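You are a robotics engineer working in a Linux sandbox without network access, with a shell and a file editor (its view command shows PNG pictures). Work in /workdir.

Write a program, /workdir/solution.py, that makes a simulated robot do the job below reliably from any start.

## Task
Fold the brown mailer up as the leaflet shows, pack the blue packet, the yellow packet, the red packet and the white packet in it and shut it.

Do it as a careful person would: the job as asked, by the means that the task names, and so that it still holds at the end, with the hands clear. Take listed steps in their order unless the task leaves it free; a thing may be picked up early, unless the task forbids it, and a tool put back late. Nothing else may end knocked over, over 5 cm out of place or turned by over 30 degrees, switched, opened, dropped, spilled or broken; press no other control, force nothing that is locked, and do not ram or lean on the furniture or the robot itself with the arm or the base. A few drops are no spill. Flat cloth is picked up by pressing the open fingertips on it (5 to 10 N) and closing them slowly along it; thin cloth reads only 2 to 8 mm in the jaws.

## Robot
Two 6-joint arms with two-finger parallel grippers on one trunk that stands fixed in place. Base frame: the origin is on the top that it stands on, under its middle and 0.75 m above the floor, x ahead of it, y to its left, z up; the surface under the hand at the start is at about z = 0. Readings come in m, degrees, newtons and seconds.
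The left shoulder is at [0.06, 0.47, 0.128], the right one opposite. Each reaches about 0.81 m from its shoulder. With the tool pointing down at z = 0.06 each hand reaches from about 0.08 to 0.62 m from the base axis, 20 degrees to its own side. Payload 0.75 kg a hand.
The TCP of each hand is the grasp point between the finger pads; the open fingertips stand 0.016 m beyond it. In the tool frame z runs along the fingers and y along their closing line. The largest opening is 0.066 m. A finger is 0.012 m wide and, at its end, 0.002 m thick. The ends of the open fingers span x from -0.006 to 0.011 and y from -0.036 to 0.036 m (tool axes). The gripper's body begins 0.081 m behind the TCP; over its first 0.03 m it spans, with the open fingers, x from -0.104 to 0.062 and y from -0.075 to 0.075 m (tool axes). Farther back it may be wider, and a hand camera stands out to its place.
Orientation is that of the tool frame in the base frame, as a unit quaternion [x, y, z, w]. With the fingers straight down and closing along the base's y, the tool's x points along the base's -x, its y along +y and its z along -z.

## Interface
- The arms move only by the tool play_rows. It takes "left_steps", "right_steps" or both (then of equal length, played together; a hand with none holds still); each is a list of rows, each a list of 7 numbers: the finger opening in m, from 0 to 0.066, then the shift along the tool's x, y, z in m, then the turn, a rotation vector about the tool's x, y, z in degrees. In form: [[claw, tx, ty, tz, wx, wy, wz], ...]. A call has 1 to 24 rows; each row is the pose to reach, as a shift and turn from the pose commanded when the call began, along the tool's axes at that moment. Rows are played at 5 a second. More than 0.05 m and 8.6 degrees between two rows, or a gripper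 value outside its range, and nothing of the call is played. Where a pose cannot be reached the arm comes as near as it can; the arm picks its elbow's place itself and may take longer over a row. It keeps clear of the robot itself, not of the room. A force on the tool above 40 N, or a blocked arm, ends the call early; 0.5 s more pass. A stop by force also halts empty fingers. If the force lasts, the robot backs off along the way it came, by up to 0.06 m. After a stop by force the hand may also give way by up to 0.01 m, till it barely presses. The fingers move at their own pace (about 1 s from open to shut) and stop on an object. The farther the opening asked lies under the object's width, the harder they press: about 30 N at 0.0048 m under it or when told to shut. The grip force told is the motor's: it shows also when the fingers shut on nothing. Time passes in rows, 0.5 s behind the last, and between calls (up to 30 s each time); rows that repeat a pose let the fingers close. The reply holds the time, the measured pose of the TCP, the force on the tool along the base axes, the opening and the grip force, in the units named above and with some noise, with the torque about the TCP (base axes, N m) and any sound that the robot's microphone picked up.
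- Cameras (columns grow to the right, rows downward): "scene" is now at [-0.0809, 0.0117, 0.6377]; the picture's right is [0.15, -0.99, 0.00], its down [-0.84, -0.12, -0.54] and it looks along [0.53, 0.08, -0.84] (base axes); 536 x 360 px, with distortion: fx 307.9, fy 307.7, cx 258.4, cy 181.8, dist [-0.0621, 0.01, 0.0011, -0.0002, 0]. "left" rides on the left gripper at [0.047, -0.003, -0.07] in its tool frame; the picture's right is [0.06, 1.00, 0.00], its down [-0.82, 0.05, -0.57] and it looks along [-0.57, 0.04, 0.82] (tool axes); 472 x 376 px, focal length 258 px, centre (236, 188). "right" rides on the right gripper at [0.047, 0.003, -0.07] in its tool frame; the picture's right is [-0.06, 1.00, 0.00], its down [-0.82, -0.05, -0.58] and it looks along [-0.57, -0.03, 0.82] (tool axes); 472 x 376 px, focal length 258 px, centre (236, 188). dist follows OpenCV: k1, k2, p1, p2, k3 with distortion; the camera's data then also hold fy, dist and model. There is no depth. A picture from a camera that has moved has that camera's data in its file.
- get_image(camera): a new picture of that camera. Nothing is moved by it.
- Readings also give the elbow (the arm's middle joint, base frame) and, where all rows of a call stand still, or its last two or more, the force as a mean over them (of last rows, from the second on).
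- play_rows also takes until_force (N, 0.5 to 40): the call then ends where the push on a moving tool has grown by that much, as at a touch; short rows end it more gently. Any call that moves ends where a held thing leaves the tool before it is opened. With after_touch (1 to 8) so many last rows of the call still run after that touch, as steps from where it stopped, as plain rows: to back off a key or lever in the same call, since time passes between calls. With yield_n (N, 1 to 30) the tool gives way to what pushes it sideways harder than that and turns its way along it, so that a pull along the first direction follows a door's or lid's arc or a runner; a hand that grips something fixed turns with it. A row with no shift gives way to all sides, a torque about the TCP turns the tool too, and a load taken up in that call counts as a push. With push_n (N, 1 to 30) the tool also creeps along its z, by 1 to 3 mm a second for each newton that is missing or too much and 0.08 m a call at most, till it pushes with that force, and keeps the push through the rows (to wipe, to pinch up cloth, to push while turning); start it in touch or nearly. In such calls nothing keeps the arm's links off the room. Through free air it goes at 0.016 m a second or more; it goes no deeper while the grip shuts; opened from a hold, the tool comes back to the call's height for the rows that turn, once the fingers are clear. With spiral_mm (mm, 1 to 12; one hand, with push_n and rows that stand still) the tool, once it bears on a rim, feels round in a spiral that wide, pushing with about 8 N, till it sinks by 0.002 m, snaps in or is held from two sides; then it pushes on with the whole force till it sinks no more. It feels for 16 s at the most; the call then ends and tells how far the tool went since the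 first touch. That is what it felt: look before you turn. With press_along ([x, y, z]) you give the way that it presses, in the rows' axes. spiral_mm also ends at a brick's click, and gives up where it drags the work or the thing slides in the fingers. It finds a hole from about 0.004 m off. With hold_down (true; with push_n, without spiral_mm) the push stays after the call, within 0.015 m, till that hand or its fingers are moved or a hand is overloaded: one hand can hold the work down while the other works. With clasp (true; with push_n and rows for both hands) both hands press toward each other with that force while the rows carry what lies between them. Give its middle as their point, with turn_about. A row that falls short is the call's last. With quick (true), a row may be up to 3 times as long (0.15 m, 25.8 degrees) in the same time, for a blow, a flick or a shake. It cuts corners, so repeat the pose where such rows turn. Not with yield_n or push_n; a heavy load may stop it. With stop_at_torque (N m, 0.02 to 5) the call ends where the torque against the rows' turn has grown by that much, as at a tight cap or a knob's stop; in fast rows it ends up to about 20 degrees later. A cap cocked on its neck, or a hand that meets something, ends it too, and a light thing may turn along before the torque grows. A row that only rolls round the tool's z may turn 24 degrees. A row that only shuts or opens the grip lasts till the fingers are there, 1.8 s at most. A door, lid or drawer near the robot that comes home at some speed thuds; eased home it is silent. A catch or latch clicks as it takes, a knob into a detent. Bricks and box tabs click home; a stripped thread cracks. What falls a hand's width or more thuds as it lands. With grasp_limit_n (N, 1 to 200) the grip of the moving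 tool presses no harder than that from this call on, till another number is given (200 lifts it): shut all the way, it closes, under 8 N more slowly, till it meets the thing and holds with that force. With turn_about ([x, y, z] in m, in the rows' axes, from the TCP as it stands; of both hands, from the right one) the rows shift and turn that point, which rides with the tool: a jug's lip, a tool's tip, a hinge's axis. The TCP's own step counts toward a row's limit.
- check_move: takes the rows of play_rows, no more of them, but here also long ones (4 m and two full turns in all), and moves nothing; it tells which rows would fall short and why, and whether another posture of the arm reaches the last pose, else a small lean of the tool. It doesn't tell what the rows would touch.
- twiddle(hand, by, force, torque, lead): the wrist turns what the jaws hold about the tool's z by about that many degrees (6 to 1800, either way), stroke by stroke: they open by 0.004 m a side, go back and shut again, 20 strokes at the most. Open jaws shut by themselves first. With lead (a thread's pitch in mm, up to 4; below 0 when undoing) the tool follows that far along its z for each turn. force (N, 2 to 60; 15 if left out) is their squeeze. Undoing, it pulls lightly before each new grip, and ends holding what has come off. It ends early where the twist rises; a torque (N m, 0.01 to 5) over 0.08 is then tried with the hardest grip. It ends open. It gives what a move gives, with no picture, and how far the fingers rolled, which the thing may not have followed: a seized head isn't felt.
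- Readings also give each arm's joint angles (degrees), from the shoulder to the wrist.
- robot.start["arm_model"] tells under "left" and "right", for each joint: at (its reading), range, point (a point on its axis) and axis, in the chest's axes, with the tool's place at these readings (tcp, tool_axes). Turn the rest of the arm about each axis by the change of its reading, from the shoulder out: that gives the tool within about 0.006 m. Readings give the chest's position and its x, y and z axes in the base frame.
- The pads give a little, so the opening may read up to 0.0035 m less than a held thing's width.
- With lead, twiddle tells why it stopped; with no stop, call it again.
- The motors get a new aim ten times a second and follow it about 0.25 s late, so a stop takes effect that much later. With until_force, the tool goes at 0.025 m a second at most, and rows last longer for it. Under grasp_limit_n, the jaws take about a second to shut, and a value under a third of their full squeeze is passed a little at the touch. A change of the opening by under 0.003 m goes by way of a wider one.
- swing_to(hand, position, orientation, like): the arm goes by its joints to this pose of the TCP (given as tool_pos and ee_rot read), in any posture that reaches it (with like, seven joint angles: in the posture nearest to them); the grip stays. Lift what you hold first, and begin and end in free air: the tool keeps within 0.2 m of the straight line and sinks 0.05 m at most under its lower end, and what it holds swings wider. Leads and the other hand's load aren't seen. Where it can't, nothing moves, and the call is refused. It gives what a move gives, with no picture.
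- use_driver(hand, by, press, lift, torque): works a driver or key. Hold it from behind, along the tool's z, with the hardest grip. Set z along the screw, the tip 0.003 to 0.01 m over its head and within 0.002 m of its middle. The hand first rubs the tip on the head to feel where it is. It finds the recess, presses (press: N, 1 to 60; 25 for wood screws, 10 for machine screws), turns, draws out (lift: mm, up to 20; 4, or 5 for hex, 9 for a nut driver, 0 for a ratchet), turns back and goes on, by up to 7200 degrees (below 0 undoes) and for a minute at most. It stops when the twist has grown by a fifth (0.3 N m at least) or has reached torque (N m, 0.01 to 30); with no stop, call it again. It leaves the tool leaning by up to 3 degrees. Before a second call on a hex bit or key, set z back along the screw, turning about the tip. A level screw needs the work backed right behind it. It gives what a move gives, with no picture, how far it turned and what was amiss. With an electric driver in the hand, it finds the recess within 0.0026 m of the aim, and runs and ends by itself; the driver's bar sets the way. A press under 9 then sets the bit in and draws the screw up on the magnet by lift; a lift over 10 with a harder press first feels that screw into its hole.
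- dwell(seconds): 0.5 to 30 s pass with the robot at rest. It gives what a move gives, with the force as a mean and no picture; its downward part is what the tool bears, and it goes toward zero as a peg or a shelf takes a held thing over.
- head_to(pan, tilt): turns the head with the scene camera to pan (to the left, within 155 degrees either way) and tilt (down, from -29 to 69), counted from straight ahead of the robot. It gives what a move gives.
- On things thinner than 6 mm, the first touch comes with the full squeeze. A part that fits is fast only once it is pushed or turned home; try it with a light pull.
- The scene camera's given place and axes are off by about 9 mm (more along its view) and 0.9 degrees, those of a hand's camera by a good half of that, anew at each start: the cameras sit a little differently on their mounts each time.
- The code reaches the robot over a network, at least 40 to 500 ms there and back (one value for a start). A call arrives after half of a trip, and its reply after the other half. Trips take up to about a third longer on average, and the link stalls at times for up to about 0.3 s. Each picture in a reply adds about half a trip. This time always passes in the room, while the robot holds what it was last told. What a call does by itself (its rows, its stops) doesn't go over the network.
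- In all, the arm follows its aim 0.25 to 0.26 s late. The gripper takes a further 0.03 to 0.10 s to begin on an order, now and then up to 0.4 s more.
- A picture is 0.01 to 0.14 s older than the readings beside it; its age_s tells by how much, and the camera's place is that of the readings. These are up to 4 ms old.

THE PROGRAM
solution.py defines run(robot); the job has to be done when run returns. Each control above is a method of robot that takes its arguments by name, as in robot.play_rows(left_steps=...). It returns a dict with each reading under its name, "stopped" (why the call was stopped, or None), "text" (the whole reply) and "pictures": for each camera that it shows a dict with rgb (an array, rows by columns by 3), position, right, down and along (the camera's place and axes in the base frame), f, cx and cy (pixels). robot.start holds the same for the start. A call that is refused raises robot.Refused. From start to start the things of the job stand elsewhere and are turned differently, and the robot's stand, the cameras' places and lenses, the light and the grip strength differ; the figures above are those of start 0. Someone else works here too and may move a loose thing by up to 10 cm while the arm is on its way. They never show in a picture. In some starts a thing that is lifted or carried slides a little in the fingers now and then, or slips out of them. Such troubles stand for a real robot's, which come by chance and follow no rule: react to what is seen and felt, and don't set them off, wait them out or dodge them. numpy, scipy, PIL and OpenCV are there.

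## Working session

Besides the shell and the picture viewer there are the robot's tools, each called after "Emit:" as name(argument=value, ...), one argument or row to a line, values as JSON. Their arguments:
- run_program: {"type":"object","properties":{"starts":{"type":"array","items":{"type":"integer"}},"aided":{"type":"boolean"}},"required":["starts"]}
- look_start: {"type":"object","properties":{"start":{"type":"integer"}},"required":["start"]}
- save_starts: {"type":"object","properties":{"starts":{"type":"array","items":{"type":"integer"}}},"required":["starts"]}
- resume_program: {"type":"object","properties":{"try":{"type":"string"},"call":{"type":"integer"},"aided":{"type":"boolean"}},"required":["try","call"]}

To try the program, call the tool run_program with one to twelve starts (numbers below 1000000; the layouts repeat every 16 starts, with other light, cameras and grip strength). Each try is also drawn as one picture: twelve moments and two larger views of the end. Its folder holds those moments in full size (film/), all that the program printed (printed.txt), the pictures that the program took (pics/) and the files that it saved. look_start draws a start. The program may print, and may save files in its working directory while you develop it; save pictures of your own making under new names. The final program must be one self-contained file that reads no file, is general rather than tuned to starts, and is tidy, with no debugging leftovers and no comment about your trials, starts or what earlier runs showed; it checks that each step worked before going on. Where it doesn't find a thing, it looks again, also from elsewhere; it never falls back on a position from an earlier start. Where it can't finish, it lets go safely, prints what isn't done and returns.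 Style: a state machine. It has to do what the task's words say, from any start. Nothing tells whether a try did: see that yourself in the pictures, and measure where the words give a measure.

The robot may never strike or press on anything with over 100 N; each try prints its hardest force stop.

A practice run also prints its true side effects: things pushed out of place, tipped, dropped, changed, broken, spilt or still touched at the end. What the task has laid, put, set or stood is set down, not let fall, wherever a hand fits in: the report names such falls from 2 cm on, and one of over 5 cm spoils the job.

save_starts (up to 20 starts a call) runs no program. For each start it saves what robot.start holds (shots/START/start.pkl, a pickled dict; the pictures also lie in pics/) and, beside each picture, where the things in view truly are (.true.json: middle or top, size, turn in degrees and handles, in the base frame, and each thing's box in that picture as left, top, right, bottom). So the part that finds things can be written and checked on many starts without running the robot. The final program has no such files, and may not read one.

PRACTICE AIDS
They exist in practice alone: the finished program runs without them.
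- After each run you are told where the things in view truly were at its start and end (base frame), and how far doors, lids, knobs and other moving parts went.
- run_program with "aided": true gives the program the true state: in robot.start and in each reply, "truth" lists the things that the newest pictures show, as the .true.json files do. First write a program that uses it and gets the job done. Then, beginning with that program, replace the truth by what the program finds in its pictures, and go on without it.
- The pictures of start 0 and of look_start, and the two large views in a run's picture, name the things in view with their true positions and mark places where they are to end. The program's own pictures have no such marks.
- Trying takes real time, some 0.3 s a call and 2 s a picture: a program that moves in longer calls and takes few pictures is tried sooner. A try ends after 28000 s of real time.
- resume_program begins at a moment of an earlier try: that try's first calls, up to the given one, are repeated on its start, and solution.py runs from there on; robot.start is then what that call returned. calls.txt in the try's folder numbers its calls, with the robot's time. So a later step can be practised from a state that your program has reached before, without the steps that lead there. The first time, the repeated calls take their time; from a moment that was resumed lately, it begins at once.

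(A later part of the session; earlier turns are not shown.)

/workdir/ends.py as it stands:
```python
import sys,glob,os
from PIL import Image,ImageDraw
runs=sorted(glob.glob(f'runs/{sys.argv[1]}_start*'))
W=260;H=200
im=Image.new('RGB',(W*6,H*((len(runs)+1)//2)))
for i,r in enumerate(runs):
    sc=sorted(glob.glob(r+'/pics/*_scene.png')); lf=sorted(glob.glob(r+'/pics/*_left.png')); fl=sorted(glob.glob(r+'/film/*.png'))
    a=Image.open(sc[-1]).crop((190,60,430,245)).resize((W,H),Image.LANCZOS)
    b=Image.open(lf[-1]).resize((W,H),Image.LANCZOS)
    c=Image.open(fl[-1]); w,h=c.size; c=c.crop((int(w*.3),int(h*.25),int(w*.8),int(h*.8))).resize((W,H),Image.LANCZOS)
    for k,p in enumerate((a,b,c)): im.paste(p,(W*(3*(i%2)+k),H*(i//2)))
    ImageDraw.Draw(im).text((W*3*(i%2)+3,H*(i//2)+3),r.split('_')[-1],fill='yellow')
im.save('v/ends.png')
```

View /workdir/v/ends.png

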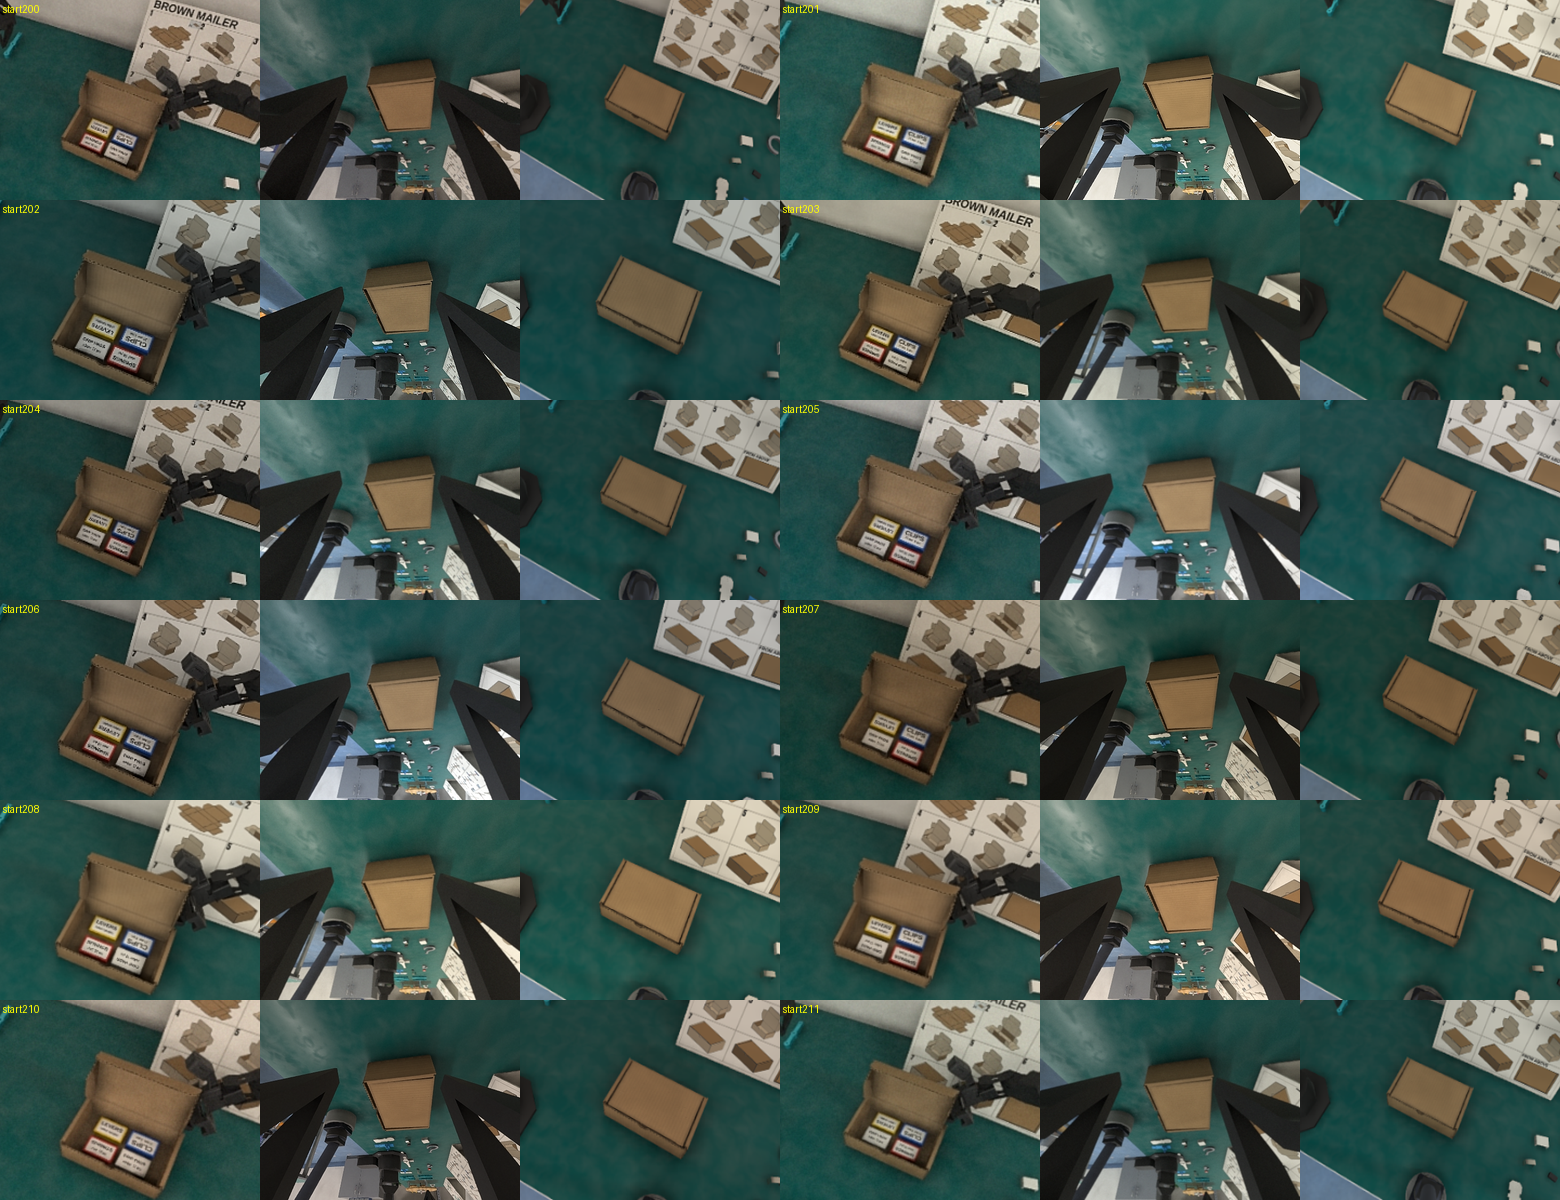

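```bash
cd /workdir; cat src/a_arm.py src/b_model.py src/bb_view.py
```

```text
import itertools
import re
from collections import Counter, namedtuple
from contextlib import suppress

import cv2
import numpy as np
from scipy.optimize import least_squares
from scipy.spatial.transform import Rotation

# ---------------------------------------------------------------- geometry
# Lengths are in mm and angles in degrees; a frame is a 4 x 4 matrix.

HANDS = ('left', 'right')
X, Y, Z = np.eye(3)


def sin(a):
    return np.sin(np.radians(a))


def cos(a):
    return np.cos(np.radians(a))


def heading(v):
    return float(np.degrees(np.arctan2(v[1], v[0])))


def wrap(a, period=360):
    return (a + period / 2) % period - period / 2


def unit(v):
    return v / (np.linalg.norm(v, axis=-1, keepdims=True) + 1e-12)


def frame(shift=(0, 0, 0), turn=(0, 0, 0)):
    T = np.eye(4)
    T[:3, :3] = cv2.Rodrigues(np.radians(np.array(turn, float)))[0]
    T[:3, 3] = shift
    return T


def rot(axis, angle):
    return frame(turn=axis * angle)


def flat(x, y, yaw):
    return frame((x, y, 0), Z * yaw)


def inv(T):
    return np.linalg.inv(T)


def at(T, points):
    return np.asarray(points, float) @ T[:3, :3].T + T[:3, 3]


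def turn_of(T):
    return Rotation.from_matrix(T[:3, :3]).as_rotvec(degrees=True)


def blend(A, B, t):
    T = A @ frame(turn=turn_of(inv(A) @ B) * t)
    T[:3, 3] = A[:3, 3] + (B[:3, 3] - A[:3, 3]) * t
    return T


# ---------------------------------------------------------------- arms

UPPER_ARM, FOREARM, WRIST_TO_TIP, TCP_TO_TIP, ELBOW_CRANK = 305.9, 300.0, 215.7, 16.0, 11.22
SHOULDER = {'left': np.array([60, 470, 128.]), 'right': np.array([60, -470, 128.])}
MIRROR = {'left': np.array([-1, 1, 1, -1, 1, -1]), 'right': np.ones(6)}
STIFFNESS = np.array([1150, 5000, 4500, 1300, 1800, 400.])  # N mm per degree
OPEN, SHUT, FULL_SQUEEZE = 66.0, 1.0, 200

# A pose is that of the point midway between the fingertips; push is the force to exert there.
Step = namedtuple('Step', 'pose gap push', defaults=(None, (0, 0, 0)))


def links(hand, q):
    """Frames after each joint; the last one is that of the fingertips."""
    waist = frame(SHOULDER[hand], Z * q[0])
    upper = waist @ rot(Y, q[1] + ELBOW_CRANK)
    fore = upper @ frame(Z * UPPER_ARM, Y * (q[2] - ELBOW_CRANK - 90))
    roll = fore @ frame(X * FOREARM, X * q[3])
    pitch = roll @ rot(Y, q[4])
    return waist, upper, fore, roll, pitch, pitch @ frame(X * WRIST_TO_TIP, X * q[5]) @ rot(Y, 90)


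def forward(hand, q):
    return links(hand, q)[-1]


def inverse(hand, T):
    """Joint angles for a pose, elbow up and wrist bent down; None beyond reach."""
    w = at(T, -Z * WRIST_TO_TIP) - SHOULDER[hand]
    a, b, d = UPPER_ARM, FOREARM, np.linalg.norm(w)
    if d > a + b - 0.5:
        return None
    lean = np.arctan2(np.hypot(w[0], w[1]), w[2]) - np.arccos((a * a + d * d - b * b) / (2 * a * d))
    shoulder = np.degrees(lean) - ELBOW_CRANK
    elbow = 180 + ELBOW_CRANK - np.degrees(np.arccos((a * a + b * b - d * d) / (2 * a * b)))
    W = (rot(Z, heading(w)) @ rot(Y, shoulder + elbow - 90)).T @ T @ rot(Y, -90)
    wrist = np.arctan2(W[1, 0], -W[2, 0]), np.arccos(np.clip(W[0, 0], -1, 1)), np.arctan2(W[0, 1], W[0, 2])
    return np.array([heading(w), shoulder, elbow, *np.degrees(wrist)])


def joint_axes(hand, q):
    """Each joint's axis, and the fingertips' velocity per radian of it."""
    frames = links(hand, q)
    axes = np.array([F[:3, k] for F, k in zip(frames, (2, 1, 1, 0, 1, 2))])
    return axes, np.cross(axes, frames[-1][:3, 3] - [F[:3, 3] for F in frames])


def droop(hand, q, way):
    """How far each joint rests from its aim, by gravity and by friction against the way it moves."""
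    axes, _ = joint_axes(hand, q)
    tool = axes @ np.cross(axes[5], -Z)
    upper, fore = sin(q[1] + ELBOW_CRANK), cos(q[1] + q[2] - 90)
    rising = np.array([-.14, -.78 + .28 * upper + .87 * fore, -.49 + .58 * fore + .05 * tool[2],
                       -.18 + .51 * tool[3], -.23 + .17 * tool[4], -.24])
    falling = np.array([.14, .27 + 1.45 * upper + .8 * fore + .29 * tool[1], .03 + .98 * fore + .09 * tool[2],
                        .18 + .51 * tool[3], .23 + .17 * tool[4], .24])
    return (rising + falling) / 2 + way * (rising - falling) / 2


def rows_between(A, B, stride, twist):
    change = inv(A) @ B
    return int(max(np.linalg.norm(change[:3, 3]) / stride, np.linalg.norm(turn_of(change)) / twist)) + 1


class Trouble(Exception):
    """A step did not work out."""


class Arm:
    """One arm: its calibration, where it is, and the pose that the robot was last told."""

    def __init__(self, hand, reply):
        self.hand, self.squeeze = hand, FULL_SQUEEZE
        self.load = None  # while it holds a packet: where that lay, and the hold on it
        self.offsets, self.shift, self.mount_error = np.zeros(6), np.zeros(3), np.zeros(6)
        self.read(reply)
        self.gap = min(self.width + 0.1, OPEN)
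        self.mount = inv(self.reported) @ camera_frame(reply['pictures'][hand])
        self.resync()

    def read(self, reply):
        h = self.hand
        self.reported = frame(1000 * np.array(reply[h + '_tool_pos']),
                              Rotation.from_quat(reply[h + '_ee_rot']).as_rotvec(degrees=True)) @ frame(Z * TCP_TO_TIP)
        self.q = np.delete(reply[h + '_joint angles'], 2) * MIRROR[h]
        rest = self.reported[:3, 3] - forward(h, self.q)[:3, 3]
        self.q += np.degrees(np.linalg.pinv(joint_axes(h, self.q)[1].T) @ rest)
        self.force = np.array(reply.get(h + '_mean force', reply[h + '_force']))
        self.width = 1000 * reply[h + '_grip_width']

    def resync(self):
        self.told, self.way = self.reported, np.zeros(6)
        self.goal, self.goal_q, self.push = self.pose, self.q.copy(), np.zeros(3)

    def true_pose(self, q):
        return frame(self.shift) @ forward(self.hand, q + self.offsets)

    def joints_for(self, pose):
        q = inverse(self.hand, frame(-self.shift) @ pose)
        return None if q is None else q - self.offsets

    def reaches(self, pose):
        q = self.joints_for(pose)
        return q is not None and np.all(q > [-170, -100, 32, -170, 12, -168]) and np.all(q < [170, 67, 174, 170, 122, 168])

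    @property
    def pose(self):
        return self.true_pose(self.q)

    @property
    def tip(self):
        return self.pose[:3, 3]

    @property
    def camera(self):
        return self.pose @ self.mount @ frame(self.mount_error[:3], self.mount_error[3:])

    def calibrate(self, values):
        self.offsets, self.shift, self.mount_error = values[:6], values[6:9], values[9:]
        self.goal = self.true_pose(self.goal_q)

    def way_to(self, pose):
        """Poses on a straight line to the given one, but round the arm's own foot, that turn the way the wrist can."""
        q = self.joints_for(pose)
        if q is None:
            raise Trouble(f'the {self.hand} hand cannot reach {np.round(pose[:3, 3])}')
        leans, rolls = [], []
        for T, joints in ((self.goal, self.goal_q), (pose, q)):
            leans.append(unit(np.cross(T[:3, 2], Z)) * np.degrees(np.arccos(np.clip(-T[2, 2], -1, 1))))
            near = joints[0] - joints[3] - joints[5]
            rolls.append(near + wrap(heading(-(frame(turn=-leans[-1]) @ T)[:3, 0]) - near))
        points, leans, rolls = (np.linspace(*ends, 5) for ends in ((self.goal[:3, 3], pose[:3, 3]), leans, rolls))
        outward = (points - SHOULDER[self.hand]) * (1, 1, 0)
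        radii = np.linalg.norm(outward, axis=1, keepdims=True)
        points += unit(outward) * np.maximum(min(*radii[0], *radii[-1], 200) - radii, 0)
        return [frame(point, tilt) @ lean(roll, 0) for point, tilt, roll in zip(points, leans, rolls)][1:]

    def subdivide(self, steps, stride, twist):
        """The path through the steps, cut into rows."""
        rows, last = [], Step(self.goal, self.gap, self.push)
        for step in steps:
            step = step if isinstance(step, Step) else Step(step)
            pace = OPEN if step.pose is None or np.array_equal(step.pose, last.pose) else 14
            step = Step(last.pose if step.pose is None else step.pose,
                        last.gap if step.gap is None else step.gap, np.array(step.push, float))
            n = max(rows_between(last.pose, step.pose, stride, twist),
                    abs(step.gap - last.gap) / pace, np.linalg.norm(step.push - last.push) / 8)
            for t in np.linspace(0, 1, int(np.ceil(n)) + 1)[1:]:
                rows.append(Step(blend(last.pose, step.pose, t), last.gap + (step.gap - last.gap) * t,
                                 last.push + (step.push - last.push) * t))
            last = step
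        return rows

    def aim(self, step):
        """The pose to tell the robot so that the fingertips truly get to the step."""
        q = self.joints_for(step.pose)
        if q is None:
            raise Trouble(f'the {self.hand} hand cannot reach {np.round(step.pose[:3, 3])}')
        self.way = np.clip(self.way + (q - self.goal_q) / 0.1, -1, 1)
        self.goal, self.gap, self.push, self.goal_q = *step, q
        strain = joint_axes(self.hand, q)[1] @ step.push / STIFFNESS
        return forward(self.hand, q - droop(self.hand, q, self.way) + strain)

    def row(self, aim, gap):
        tcp = frame(-Z * TCP_TO_TIP)
        change = inv(self.told @ tcp) @ aim @ tcp
        return [float(v) for v in (np.clip(gap, 0, OPEN) / 1000, *change[:3, 3] / 1000, *turn_of(change))]


def camera_frame(picture):
    T = frame(1000 * np.array(picture['position']))
    T[:3, :3] = Rotation.from_matrix(np.column_stack([picture[k] for k in ('right', 'down', 'along')])).as_matrix()
    return T


class Rig:
    """The robot, driven in true fingertip poses."""

    def __init__(self, robot):
        self.robot = robot
        self.left, self.right = (Arm(h, robot.start) for h in HANDS)
        self.arms = {'left': self.left, 'right': self.right}
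        self.head_error = np.zeros(6)
        self.gains = dict.fromkeys(('scene', *HANDS), np.ones(3))
        self.heard = ''

    def take(self, reply):
        for arm in self.arms.values():
            arm.read(reply)
        self.heard += reply['text']

    def swing(self, arm, pose=None):
        """Goes to the pose by the joints, which also ends any doubt about what the robot was told."""
        if pose is not None:
            arm.told = arm.aim(Step(pose, arm.gap, np.zeros(3)))
        self.take(self.robot.swing_to(hand=arm.hand, position=(at(arm.told, -Z * TCP_TO_TIP) / 1000).tolist(),
                                      orientation=Rotation.from_matrix(arm.told[:3, :3]).as_quat().tolist(),
                                      like=np.insert(arm.goal_q * MIRROR[arm.hand], 2, 0).tolist()))

    def move(self, arm, *steps, **options):
        return self.play({arm: steps}, **options)

    def play(self, paths, speed=130, twist=6.0, carrying=False, squeeze=FULL_SQUEEZE):
        """Moves the arms along their paths together."""
        options = {'grasp_limit_n': squeeze} if any(arm.squeeze != squeeze for arm in paths) else {}
        steps = [arm.subdivide(path, speed / 5, twist) for arm, path in paths.items()]
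        rows, last = [], [arm.told for arm in paths]
        for k in range(max(map(len, steps))):
            now = [path[min(k, len(path) - 1)] for path in steps]
            aims = [arm.aim(step) for arm, step in zip(paths, now)]
            parts = max(rows_between(a, b, 46, 8.4) for a, b in zip(last, aims))
            rows += [[(blend(a, b, (i + 1) / parts), step.gap) for a, b, step in zip(last, aims, now)] for i in range(parts)]
            last = aims
        while rows:
            call = dict(zip(paths, zip(*rows[:24])))
            reply = self.robot.play_rows(**{arm.hand + '_steps': [arm.row(*r) for r in call[arm]] for arm in paths}, **options)
            self.take(reply)
            for arm in paths:
                arm.squeeze = squeeze
            trouble = reply['stopped'] or 'out of reach' in reply['text'] and 'a pose was out of reach'
            slip = re.search(r'row (\d+).*left the tool', trouble or '')
            if trouble and (carrying or not slip):
                for arm in paths:
                    arm.resync()
                for arm in self.arms.values():
                    self.swing(arm, arm.pose if arm in paths else None)
                raise Trouble(trouble)
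            done = min(int(slip[1]) if slip else 24, len(rows))
            for arm, (aim, _) in zip(paths, rows[done - 1]):
                arm.told = aim
            for arm in self.arms.values() if slip else ():
                self.swing(arm)
            rows = rows[done:]

    def look(self, camera):
        picture = self.robot.get_image(camera=camera)['pictures'][camera]
        picture = dict(picture, name=camera, gain=self.gains[camera])
        if camera == 'scene':
            return View(picture, camera_frame(picture) @ frame(self.head_error[:3], self.head_error[3:]))
        arm = self.arms[camera]
        return View(picture, arm.camera, arm)


def lean(azimuth, tilt, roll=0):
    """Fingers pointing down, then tilted toward the azimuth; with no roll they close along a level line."""
    return rot(Z, azimuth) @ rot(Y, 180 - tilt) @ rot(Z, roll)


def grip(point, turn, across=0):
    """The pose that has the point at the fingertips, so far along their closing line."""
    return frame(point) @ turn @ frame((-3, -across, 0))


# ---------------------------------------------------------------- the mailer
# Its frame: origin under the middle of the floor, x to the right wall, y to the lid.
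# side is 1 for its right and -1 for its left; end is 1 for its back and -1 for its front.

CARD = 3.0
Panel = namedtuple('Panel', 'parent pivot axis outline')


def mailer_panels():
    def both(half):
        return half + [(-x, y) for x, y in half[::-1]]

    panels = {
        'floor': Panel(None, None, None, both([(108, -66.5), (108, 66.5)])),
        'front': Panel('floor', -66.5 * Y, -X, both([(4, -119), (9, -123), (11, -129.3), (104, -129.3), (104, -66.5)])),
        'back': Panel('floor', 66.5 * Y, X, both([(104, 66.5), (104, 129.4)])),
        'lid': Panel('back', 129.4 * Y, X, both([(96.8, 129.4), (96.8, 259)])),
        'flap': Panel('lid', 259 * Y, X, both([(93, 259), (93, 298), (87.7, 310.7), (75, 316)]))}
    ear = [(104.7, 69.5), (167.5, 73), (167.5, 114), (143, 126), (104.7, 128)]
    for side in (1, -1):
        for name, parent, outline in (
                ('front ear', 'front', [(x, -y) for x, y in ear]), ('back ear', 'back', ear),
                ('outer', 'floor', [(108, -67.5), (171, -67.5), (171, 67.5), (108, 67.5)]),
                ('top', ('outer', side), [(171, -64.2), (177.7, -64), (177.7, 64), (171, 64.2)]),
                ('inner', ('top', side), [(177.7, -64), (239, -61.3), (239, 61.3), (177.7, 64)]),
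                ('wing', 'lid', [(96.8, 134), (114, 140), (132, 156), (152, 188), (152, 235), (96.8, 252.5)])):
            panels[name, side] = Panel(parent, side * outline[0][0] * X, -side * Y, [(side * x, y) for x, y in outline])
    return panels


PANELS = mailer_panels()


def panel_frames(box, angles):
    """For each panel, the frame that takes its points in the flat blank to where they are."""
    frames = {'floor': box}
    for name, panel in list(PANELS.items())[1:]:
        pivot = panel.pivot + Z * CARD / 2
        frames[name] = frames[panel.parent] @ frame(pivot, panel.axis * angles.get(name, 0)) @ frame(-pivot)
    return frames


# ---------------------------------------------------------------- pictures

def sample(image, pixels):
    p = np.float32(pixels).reshape(len(pixels), -1, 2)
    if not len(p):
        return np.zeros(pixels.shape[:-1] + image.shape[2:])
    values = cv2.remap(np.float32(image), p[..., 0], p[..., 1], cv2.INTER_LINEAR)
    return values.reshape(pixels.shape[:-1] + image.shape[2:])


class View:
    """A picture, the frame of its camera, and which of its pixels show card and which the mat."""

    def __init__(self, picture, camera, arm=None):
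        self.picture, self.camera, self.arm = picture, camera, arm
        self.q = arm.q.copy() if arm else None
        self.rgb = np.float32(picture['rgb'] * picture['gain'])
        r, g, b = cv2.GaussianBlur(self.rgb, (0, 0), 1.0).transpose(2, 0, 1)
        self.card = np.float32((r > g) & (g > 1.1 * b) & (r > 50) & (r < 1.6 * g) & (b > 0.35 * r) & (r > 1.3 * b))
        self.mat = np.float32((g > 1.3 * r + 3) & (g > 0.85 * b))
        self.pale = np.float32((b > 95) & (r < 1.25 * b))

    def project(self, points, camera=None):
        p = self.picture
        local = at(inv(self.camera if camera is None else camera), points)
        x, y = (np.clip(local[..., k] / np.maximum(local[..., 2], 1), -3, 3) for k in (0, 1))
        if 'dist' in p:
            k1, k2, p1, p2, k3 = p['dist']
            r = x * x + y * y
            x, y = x * k + 2 * p1 * x * y + p2 * (r + 2 * x * x), y * k + p1 * (r + 2 * y * y) + 2 * p2 * x * y
        return np.stack([x * p['f'] + p['cx'] - .5, y * p.get('fy', p['f']) + p['cy'] - .5], -1)

    def inside(self, pixels, margin=2):
        return np.all((pixels >= margin) & (pixels <= np.array(self.rgb.shape[1::-1]) - 1 - margin), axis=-1)

    def normals(self, points, tangents, outward):
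        """Pixels of points on edges, and the edges' outward normals in the picture."""
        pixels = self.project(points)
        n = unit((self.project(points + .1 * tangents) - pixels)[:, ::-1] * [1, -1])
        return pixels, n * np.sign(np.sum((self.project(points + .1 * outward) - pixels) * n, 1))[:, None]


# Points of a model, the pixels at which their edges were found, and those edges' normals.
Match = namedtuple('Match', 'points pixels normals')


def misfit(view, match, camera):
    return np.sum((view.project(match.points, camera) - match.pixels) * match.normals, 1)


def along_edges(corners, spacing=5.0, inset=2.5):
    """Points along a chain of corners, and the chain's direction at each."""
    points, tangents = [], []
    corners = np.array(corners, float)
    for a, b in zip(corners, corners[1:]):
        length = np.linalg.norm(b - a)
        if length > 3 * inset:
            for t in np.linspace(inset, length - inset, max(2, int(length / spacing))):
                points.append(a + unit(b - a) * t)
                tangents.append(unit(b - a))
    return np.array(points), np.array(tangents)


# ---------------------------------------------------------------- the flat blank

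RIGHT_OUTLINE = (
    [(0, -118.3), (7.8, -121.5), (11, -129.3), (104, -129.3)],
    [(106, -127.7), (143, -125.7), (167.5, -113.5), (167.5, -73)],
    [(173, -64.2), (239, -61.3), (239, -48), (242, -46), (242, -24.5), (239, -22.5), (239, 22.5),
     (242, 24.5), (242, 46), (239, 48), (239, 61.3), (173, 64.2)],
    [(167.5, 73), (167.5, 114), (143, 126.3), (110, 128.5)],
    [(104, 135.7), (114, 140), (124, 147), (132, 156), (140, 167), (152, 188), (152, 235), (98.5, 252)],
    [(93, 261), (93, 298), (87.7, 310.7), (75, 316), (0, 316)])


def blank_edges():
    chains = [[(x, y, 0) for x, y in c] for c in RIGHT_OUTLINE] + [[(-x, y, 0) for x, y in c[::-1]] for c in RIGHT_OUTLINE]
    points, tangents = (np.vstack(part) for part in zip(*map(along_edges, chains)))
    return points, tangents, np.cross(tangents, Z)


EDGE_POINTS, EDGE_TANGENTS, EDGE_OUTWARD = blank_edges()


def outline_score(view, places, band, camera=None, shifts=np.zeros((1, 2))):
    """For each place or pixel shift: how much of the outline has card within it and mat without."""
    card = cv2.GaussianBlur(view.card - view.mat, (0, 0), 2)
    inner, outer = (sample(card, view.project(np.array([at(P, (EDGE_POINTS + side * band * EDGE_OUTWARD)[::2]) for P in places]), camera)
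                           + shifts[:, None]) for side in (-1, 1))
    return np.mean(np.maximum(inner, 0) * np.maximum(-outer, 0) + np.minimum(inner, 0) - np.maximum(outer, 0), 1)


def find_blank(view):
    """Rough frame of the flat blank in a scene picture, or None."""
    cell, half = 8.0, 44
    xs, ys = np.arange(-400, 860, cell), np.arange(-600, 1000, cell)
    ground = np.stack(np.meshgrid(xs, ys, [CARD], indexing='ij'), -1)[:, :, 0]
    plan = sample(view.card - view.mat, view.project(ground))
    right = np.vstack(RIGHT_OUTLINE)
    polygon = np.vstack([right, right[::-1] * [-1, 1]])
    best = (0, None)
    for yaw in range(0, 360, 3):
        shape = np.zeros((2 * half + 1,) * 2, np.float32)
        cv2.fillPoly(shape, [np.int32((polygon @ rot(Z, yaw)[:2, :2].T / cell + half)[:, ::-1] * 16)], 1, shift=4)
        scores = cv2.matchTemplate(plan, 2 * shape - cv2.dilate(shape, np.ones((7, 7))), cv2.TM_CCORR) / shape.sum()
        i, j = np.unravel_index(scores.argmax(), scores.shape)
        if scores[i, j] > best[0]:
            best = scores[i, j], flat(xs[i + half], ys[j + half], yaw)
    return best[1] if best[0] > 0.6 else None


def match_outline(view, place, search=0):
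    """Finds the flat blank's outline in a picture, up to search pixels from where it is expected."""
    local = View(view.picture, inv(place) @ view.camera)
    if search:
        shifts = np.array(list(itertools.product(np.arange(-search, search + 1, 4.0), repeat=2)))
        rolled = [local.camera @ rot(Z, roll) for roll in (-6, -3, 0, 3, 6)]
        scores = np.array([outline_score(local, [np.eye(4)], 7, camera, shifts) for camera in rolled])
        k, j = np.unravel_index(scores.argmax(), scores.shape)
        seen = EDGE_POINTS[local.inside(local.project(EDGE_POINTS, rolled[k]) + shifts[j])]
        wanted = local.project(seen, rolled[k]) + shifts[j]
        fit = least_squares(lambda a: np.r_[(local.project(seen, rolled[k] @ frame(a[:3], a[3:])) - wanted).ravel(), a[:3]], np.zeros(6))
        local.camera = rolled[k] @ frame(fit.x[:3], fit.x[3:])
    red = cv2.GaussianBlur(view.rgb[..., 0], (0, 0), 0.7)
    for reach in (20, 12, 6, 4, 3):
        facing = np.sum((local.camera[:3, 3] - EDGE_POINTS) * EDGE_OUTWARD, 1) > 0
        points = EDGE_POINTS + np.outer(np.where(facing, CARD / 2, CARD), Z)
        pixels, normals = local.normals(points, EDGE_TANGENTS, EDGE_OUTWARD)
        n = normals[:, None]
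        line = pixels[:, None] + np.arange(-reach, reach + .1, .25)[:, None] * n
        drop = (sample(red, line - n) - sample(red, line + n)) * view.inside(line)
        drop *= (sample(view.card, line - 4 * n) > .5) * (sample(view.mat, line + 5 * n) > .5)
        found = drop.max(1) > 12
        if found.sum() < 40:
            return None
        match = Match(points[found], line[np.arange(len(line)), drop.argmax(1)][found], normals[found])
        fit = least_squares(lambda a: np.r_[misfit(view, match, local.camera @ frame(a[:3], a[3:])), a * reach * .04],
                            np.zeros(6), loss='cauchy', f_scale=reach / 6)
        local.camera = local.camera @ frame(fit.x[:3], fit.x[3:])
    good = np.abs(misfit(view, match, local.camera)) < 1.5
    return Match(*(part[good] for part in match)) if good.mean() > 0.75 else None


# ---------------------------------------------------------------- calibration

FINGER_OUTLINE = [(13, 41.5, -20), (8.4, 34, 0), (8.4, 33, 0), (-1.8, 33, 0), (-8.5, 34.2, -30)]
ARM_SPREAD = np.r_[1.5, 1, 1, 3, 3, 3, 1.5, 1.5, 1.5, 4, 4, 8, .5, .5, .5]
HEAD_SPREAD = np.r_[5, 5, 15, .8, .8, .8]
CARD_COLOUR = np.array([134, 112, 83])


def match_fingers(views, mount, width):
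    """Finds the open fingers' ends, which stand still through all pictures of a hand camera."""
    view = View(views[0].picture, mount)
    light = np.mean([np.log(v.rgb.max(2) + np.ptp(v.rgb, axis=2) + 10) for v in views], 0)
    points, tangents = along_edges(FINGER_OUTLINE + Y * (width - OPEN) / 2, 1.2, 1.5)
    points, tangents = (np.vstack([part, part * [1, -1, 1]]) for part in (points, tangents))
    middle = np.outer(np.sign(points[:, 1]), [0, 35, 0]) - 5 * Z
    pixels, normals = view.normals(points, tangents, unit(points - middle))
    shifts = np.array(list(itertools.product(np.arange(-14, 14.1, .7), np.arange(-14, 14.1, .7), np.arange(-15, 15.1, 2.5))))
    soft = cv2.GaussianBlur(light, (0, 0), 1.5)
    tried = view.project(points - shifts[:, None] @ mount[:3, :3].T)
    rise = np.clip(sample(soft, tried + 3 * normals) - sample(soft, tried - 3 * normals), -.6, .6)
    n = normals[:, None]
    line = tried[rise.sum(1).argmax()][:, None] + np.arange(-5, 5.1, .25)[:, None] * n
    sharp = cv2.GaussianBlur(np.exp(light), (0, 0), 0.8)
    rise = sample(sharp, line + n) - sample(sharp, line - n)
    return Match(points, line[np.arange(len(line)), rise.argmax(1)], normals)


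class Survey:
    """Fits the arms' joint offsets, the cameras' mounts and colour balance and the blank's places to all pictures of it."""

    def __init__(self, rig):
        self.rig, self.places, self.sightings, self.fingers = rig, [], [], {}

    @property
    def place(self):
        return flat(*self.places[-1])

    def new_place(self, place):
        self.places.append(np.array([*place[:2, 3], heading(place[:3, 0])]))

    def add(self, view, search=0):
        match = match_outline(view, self.place, search)
        if match:
            self.sightings.append((view, len(self.places) - 1, match))
            card = np.median(sample(view.picture['rgb'], match.pixels - 6 * match.normals), 0)
            self.rig.gains[view.picture['name']] = CARD_COLOUR / card
        return match is not None

    def count(self, arm):
        return sum(view.arm is arm for view, _, _ in self.sightings)

    def solve(self):
        rig = self.rig

        def split(a):
            return dict(zip(HANDS, (a[:15], a[15:30]))), a[30:36], a[36:].reshape(-1, 3)

        def errors(a):
            arms, head, places = split(a)
            mounts = {h: rig.arms[h].mount @ frame(v[9:12], v[12:]) for h, v in arms.items()}
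            parts = [misfit(view, match, mounts[h]) for h, (view, match) in self.fingers.items()]
            for view, k, match in self.sightings:
                if view.arm:
                    h = view.arm.hand
                    camera = frame(arms[h][6:9]) @ forward(h, view.q + arms[h][:6]) @ mounts[h]
                else:
                    camera = camera_frame(view.picture) @ frame(head[:3], head[3:])
                parts.append(misfit(view, match, inv(flat(*places[k])) @ camera))
            e = np.concatenate(parts)
            return np.r_[e / (1 + e * e / 4) ** .25 / 3, arms['left'] / ARM_SPREAD, arms['right'] / ARM_SPREAD, head / HEAD_SPREAD]

        start = np.concatenate([np.r_[arm.offsets, arm.shift, arm.mount_error] for arm in rig.arms.values()] + [rig.head_error] + self.places)
        fit = least_squares(errors, start, method='lm', max_nfev=15 * len(start))
        arms, rig.head_error, places = split(fit.x)
        self.places = list(places)
        for h, values in arms.items():
            rig.arms[h].calibrate(values)
        return 3 * np.median(np.abs(fit.fun))
```

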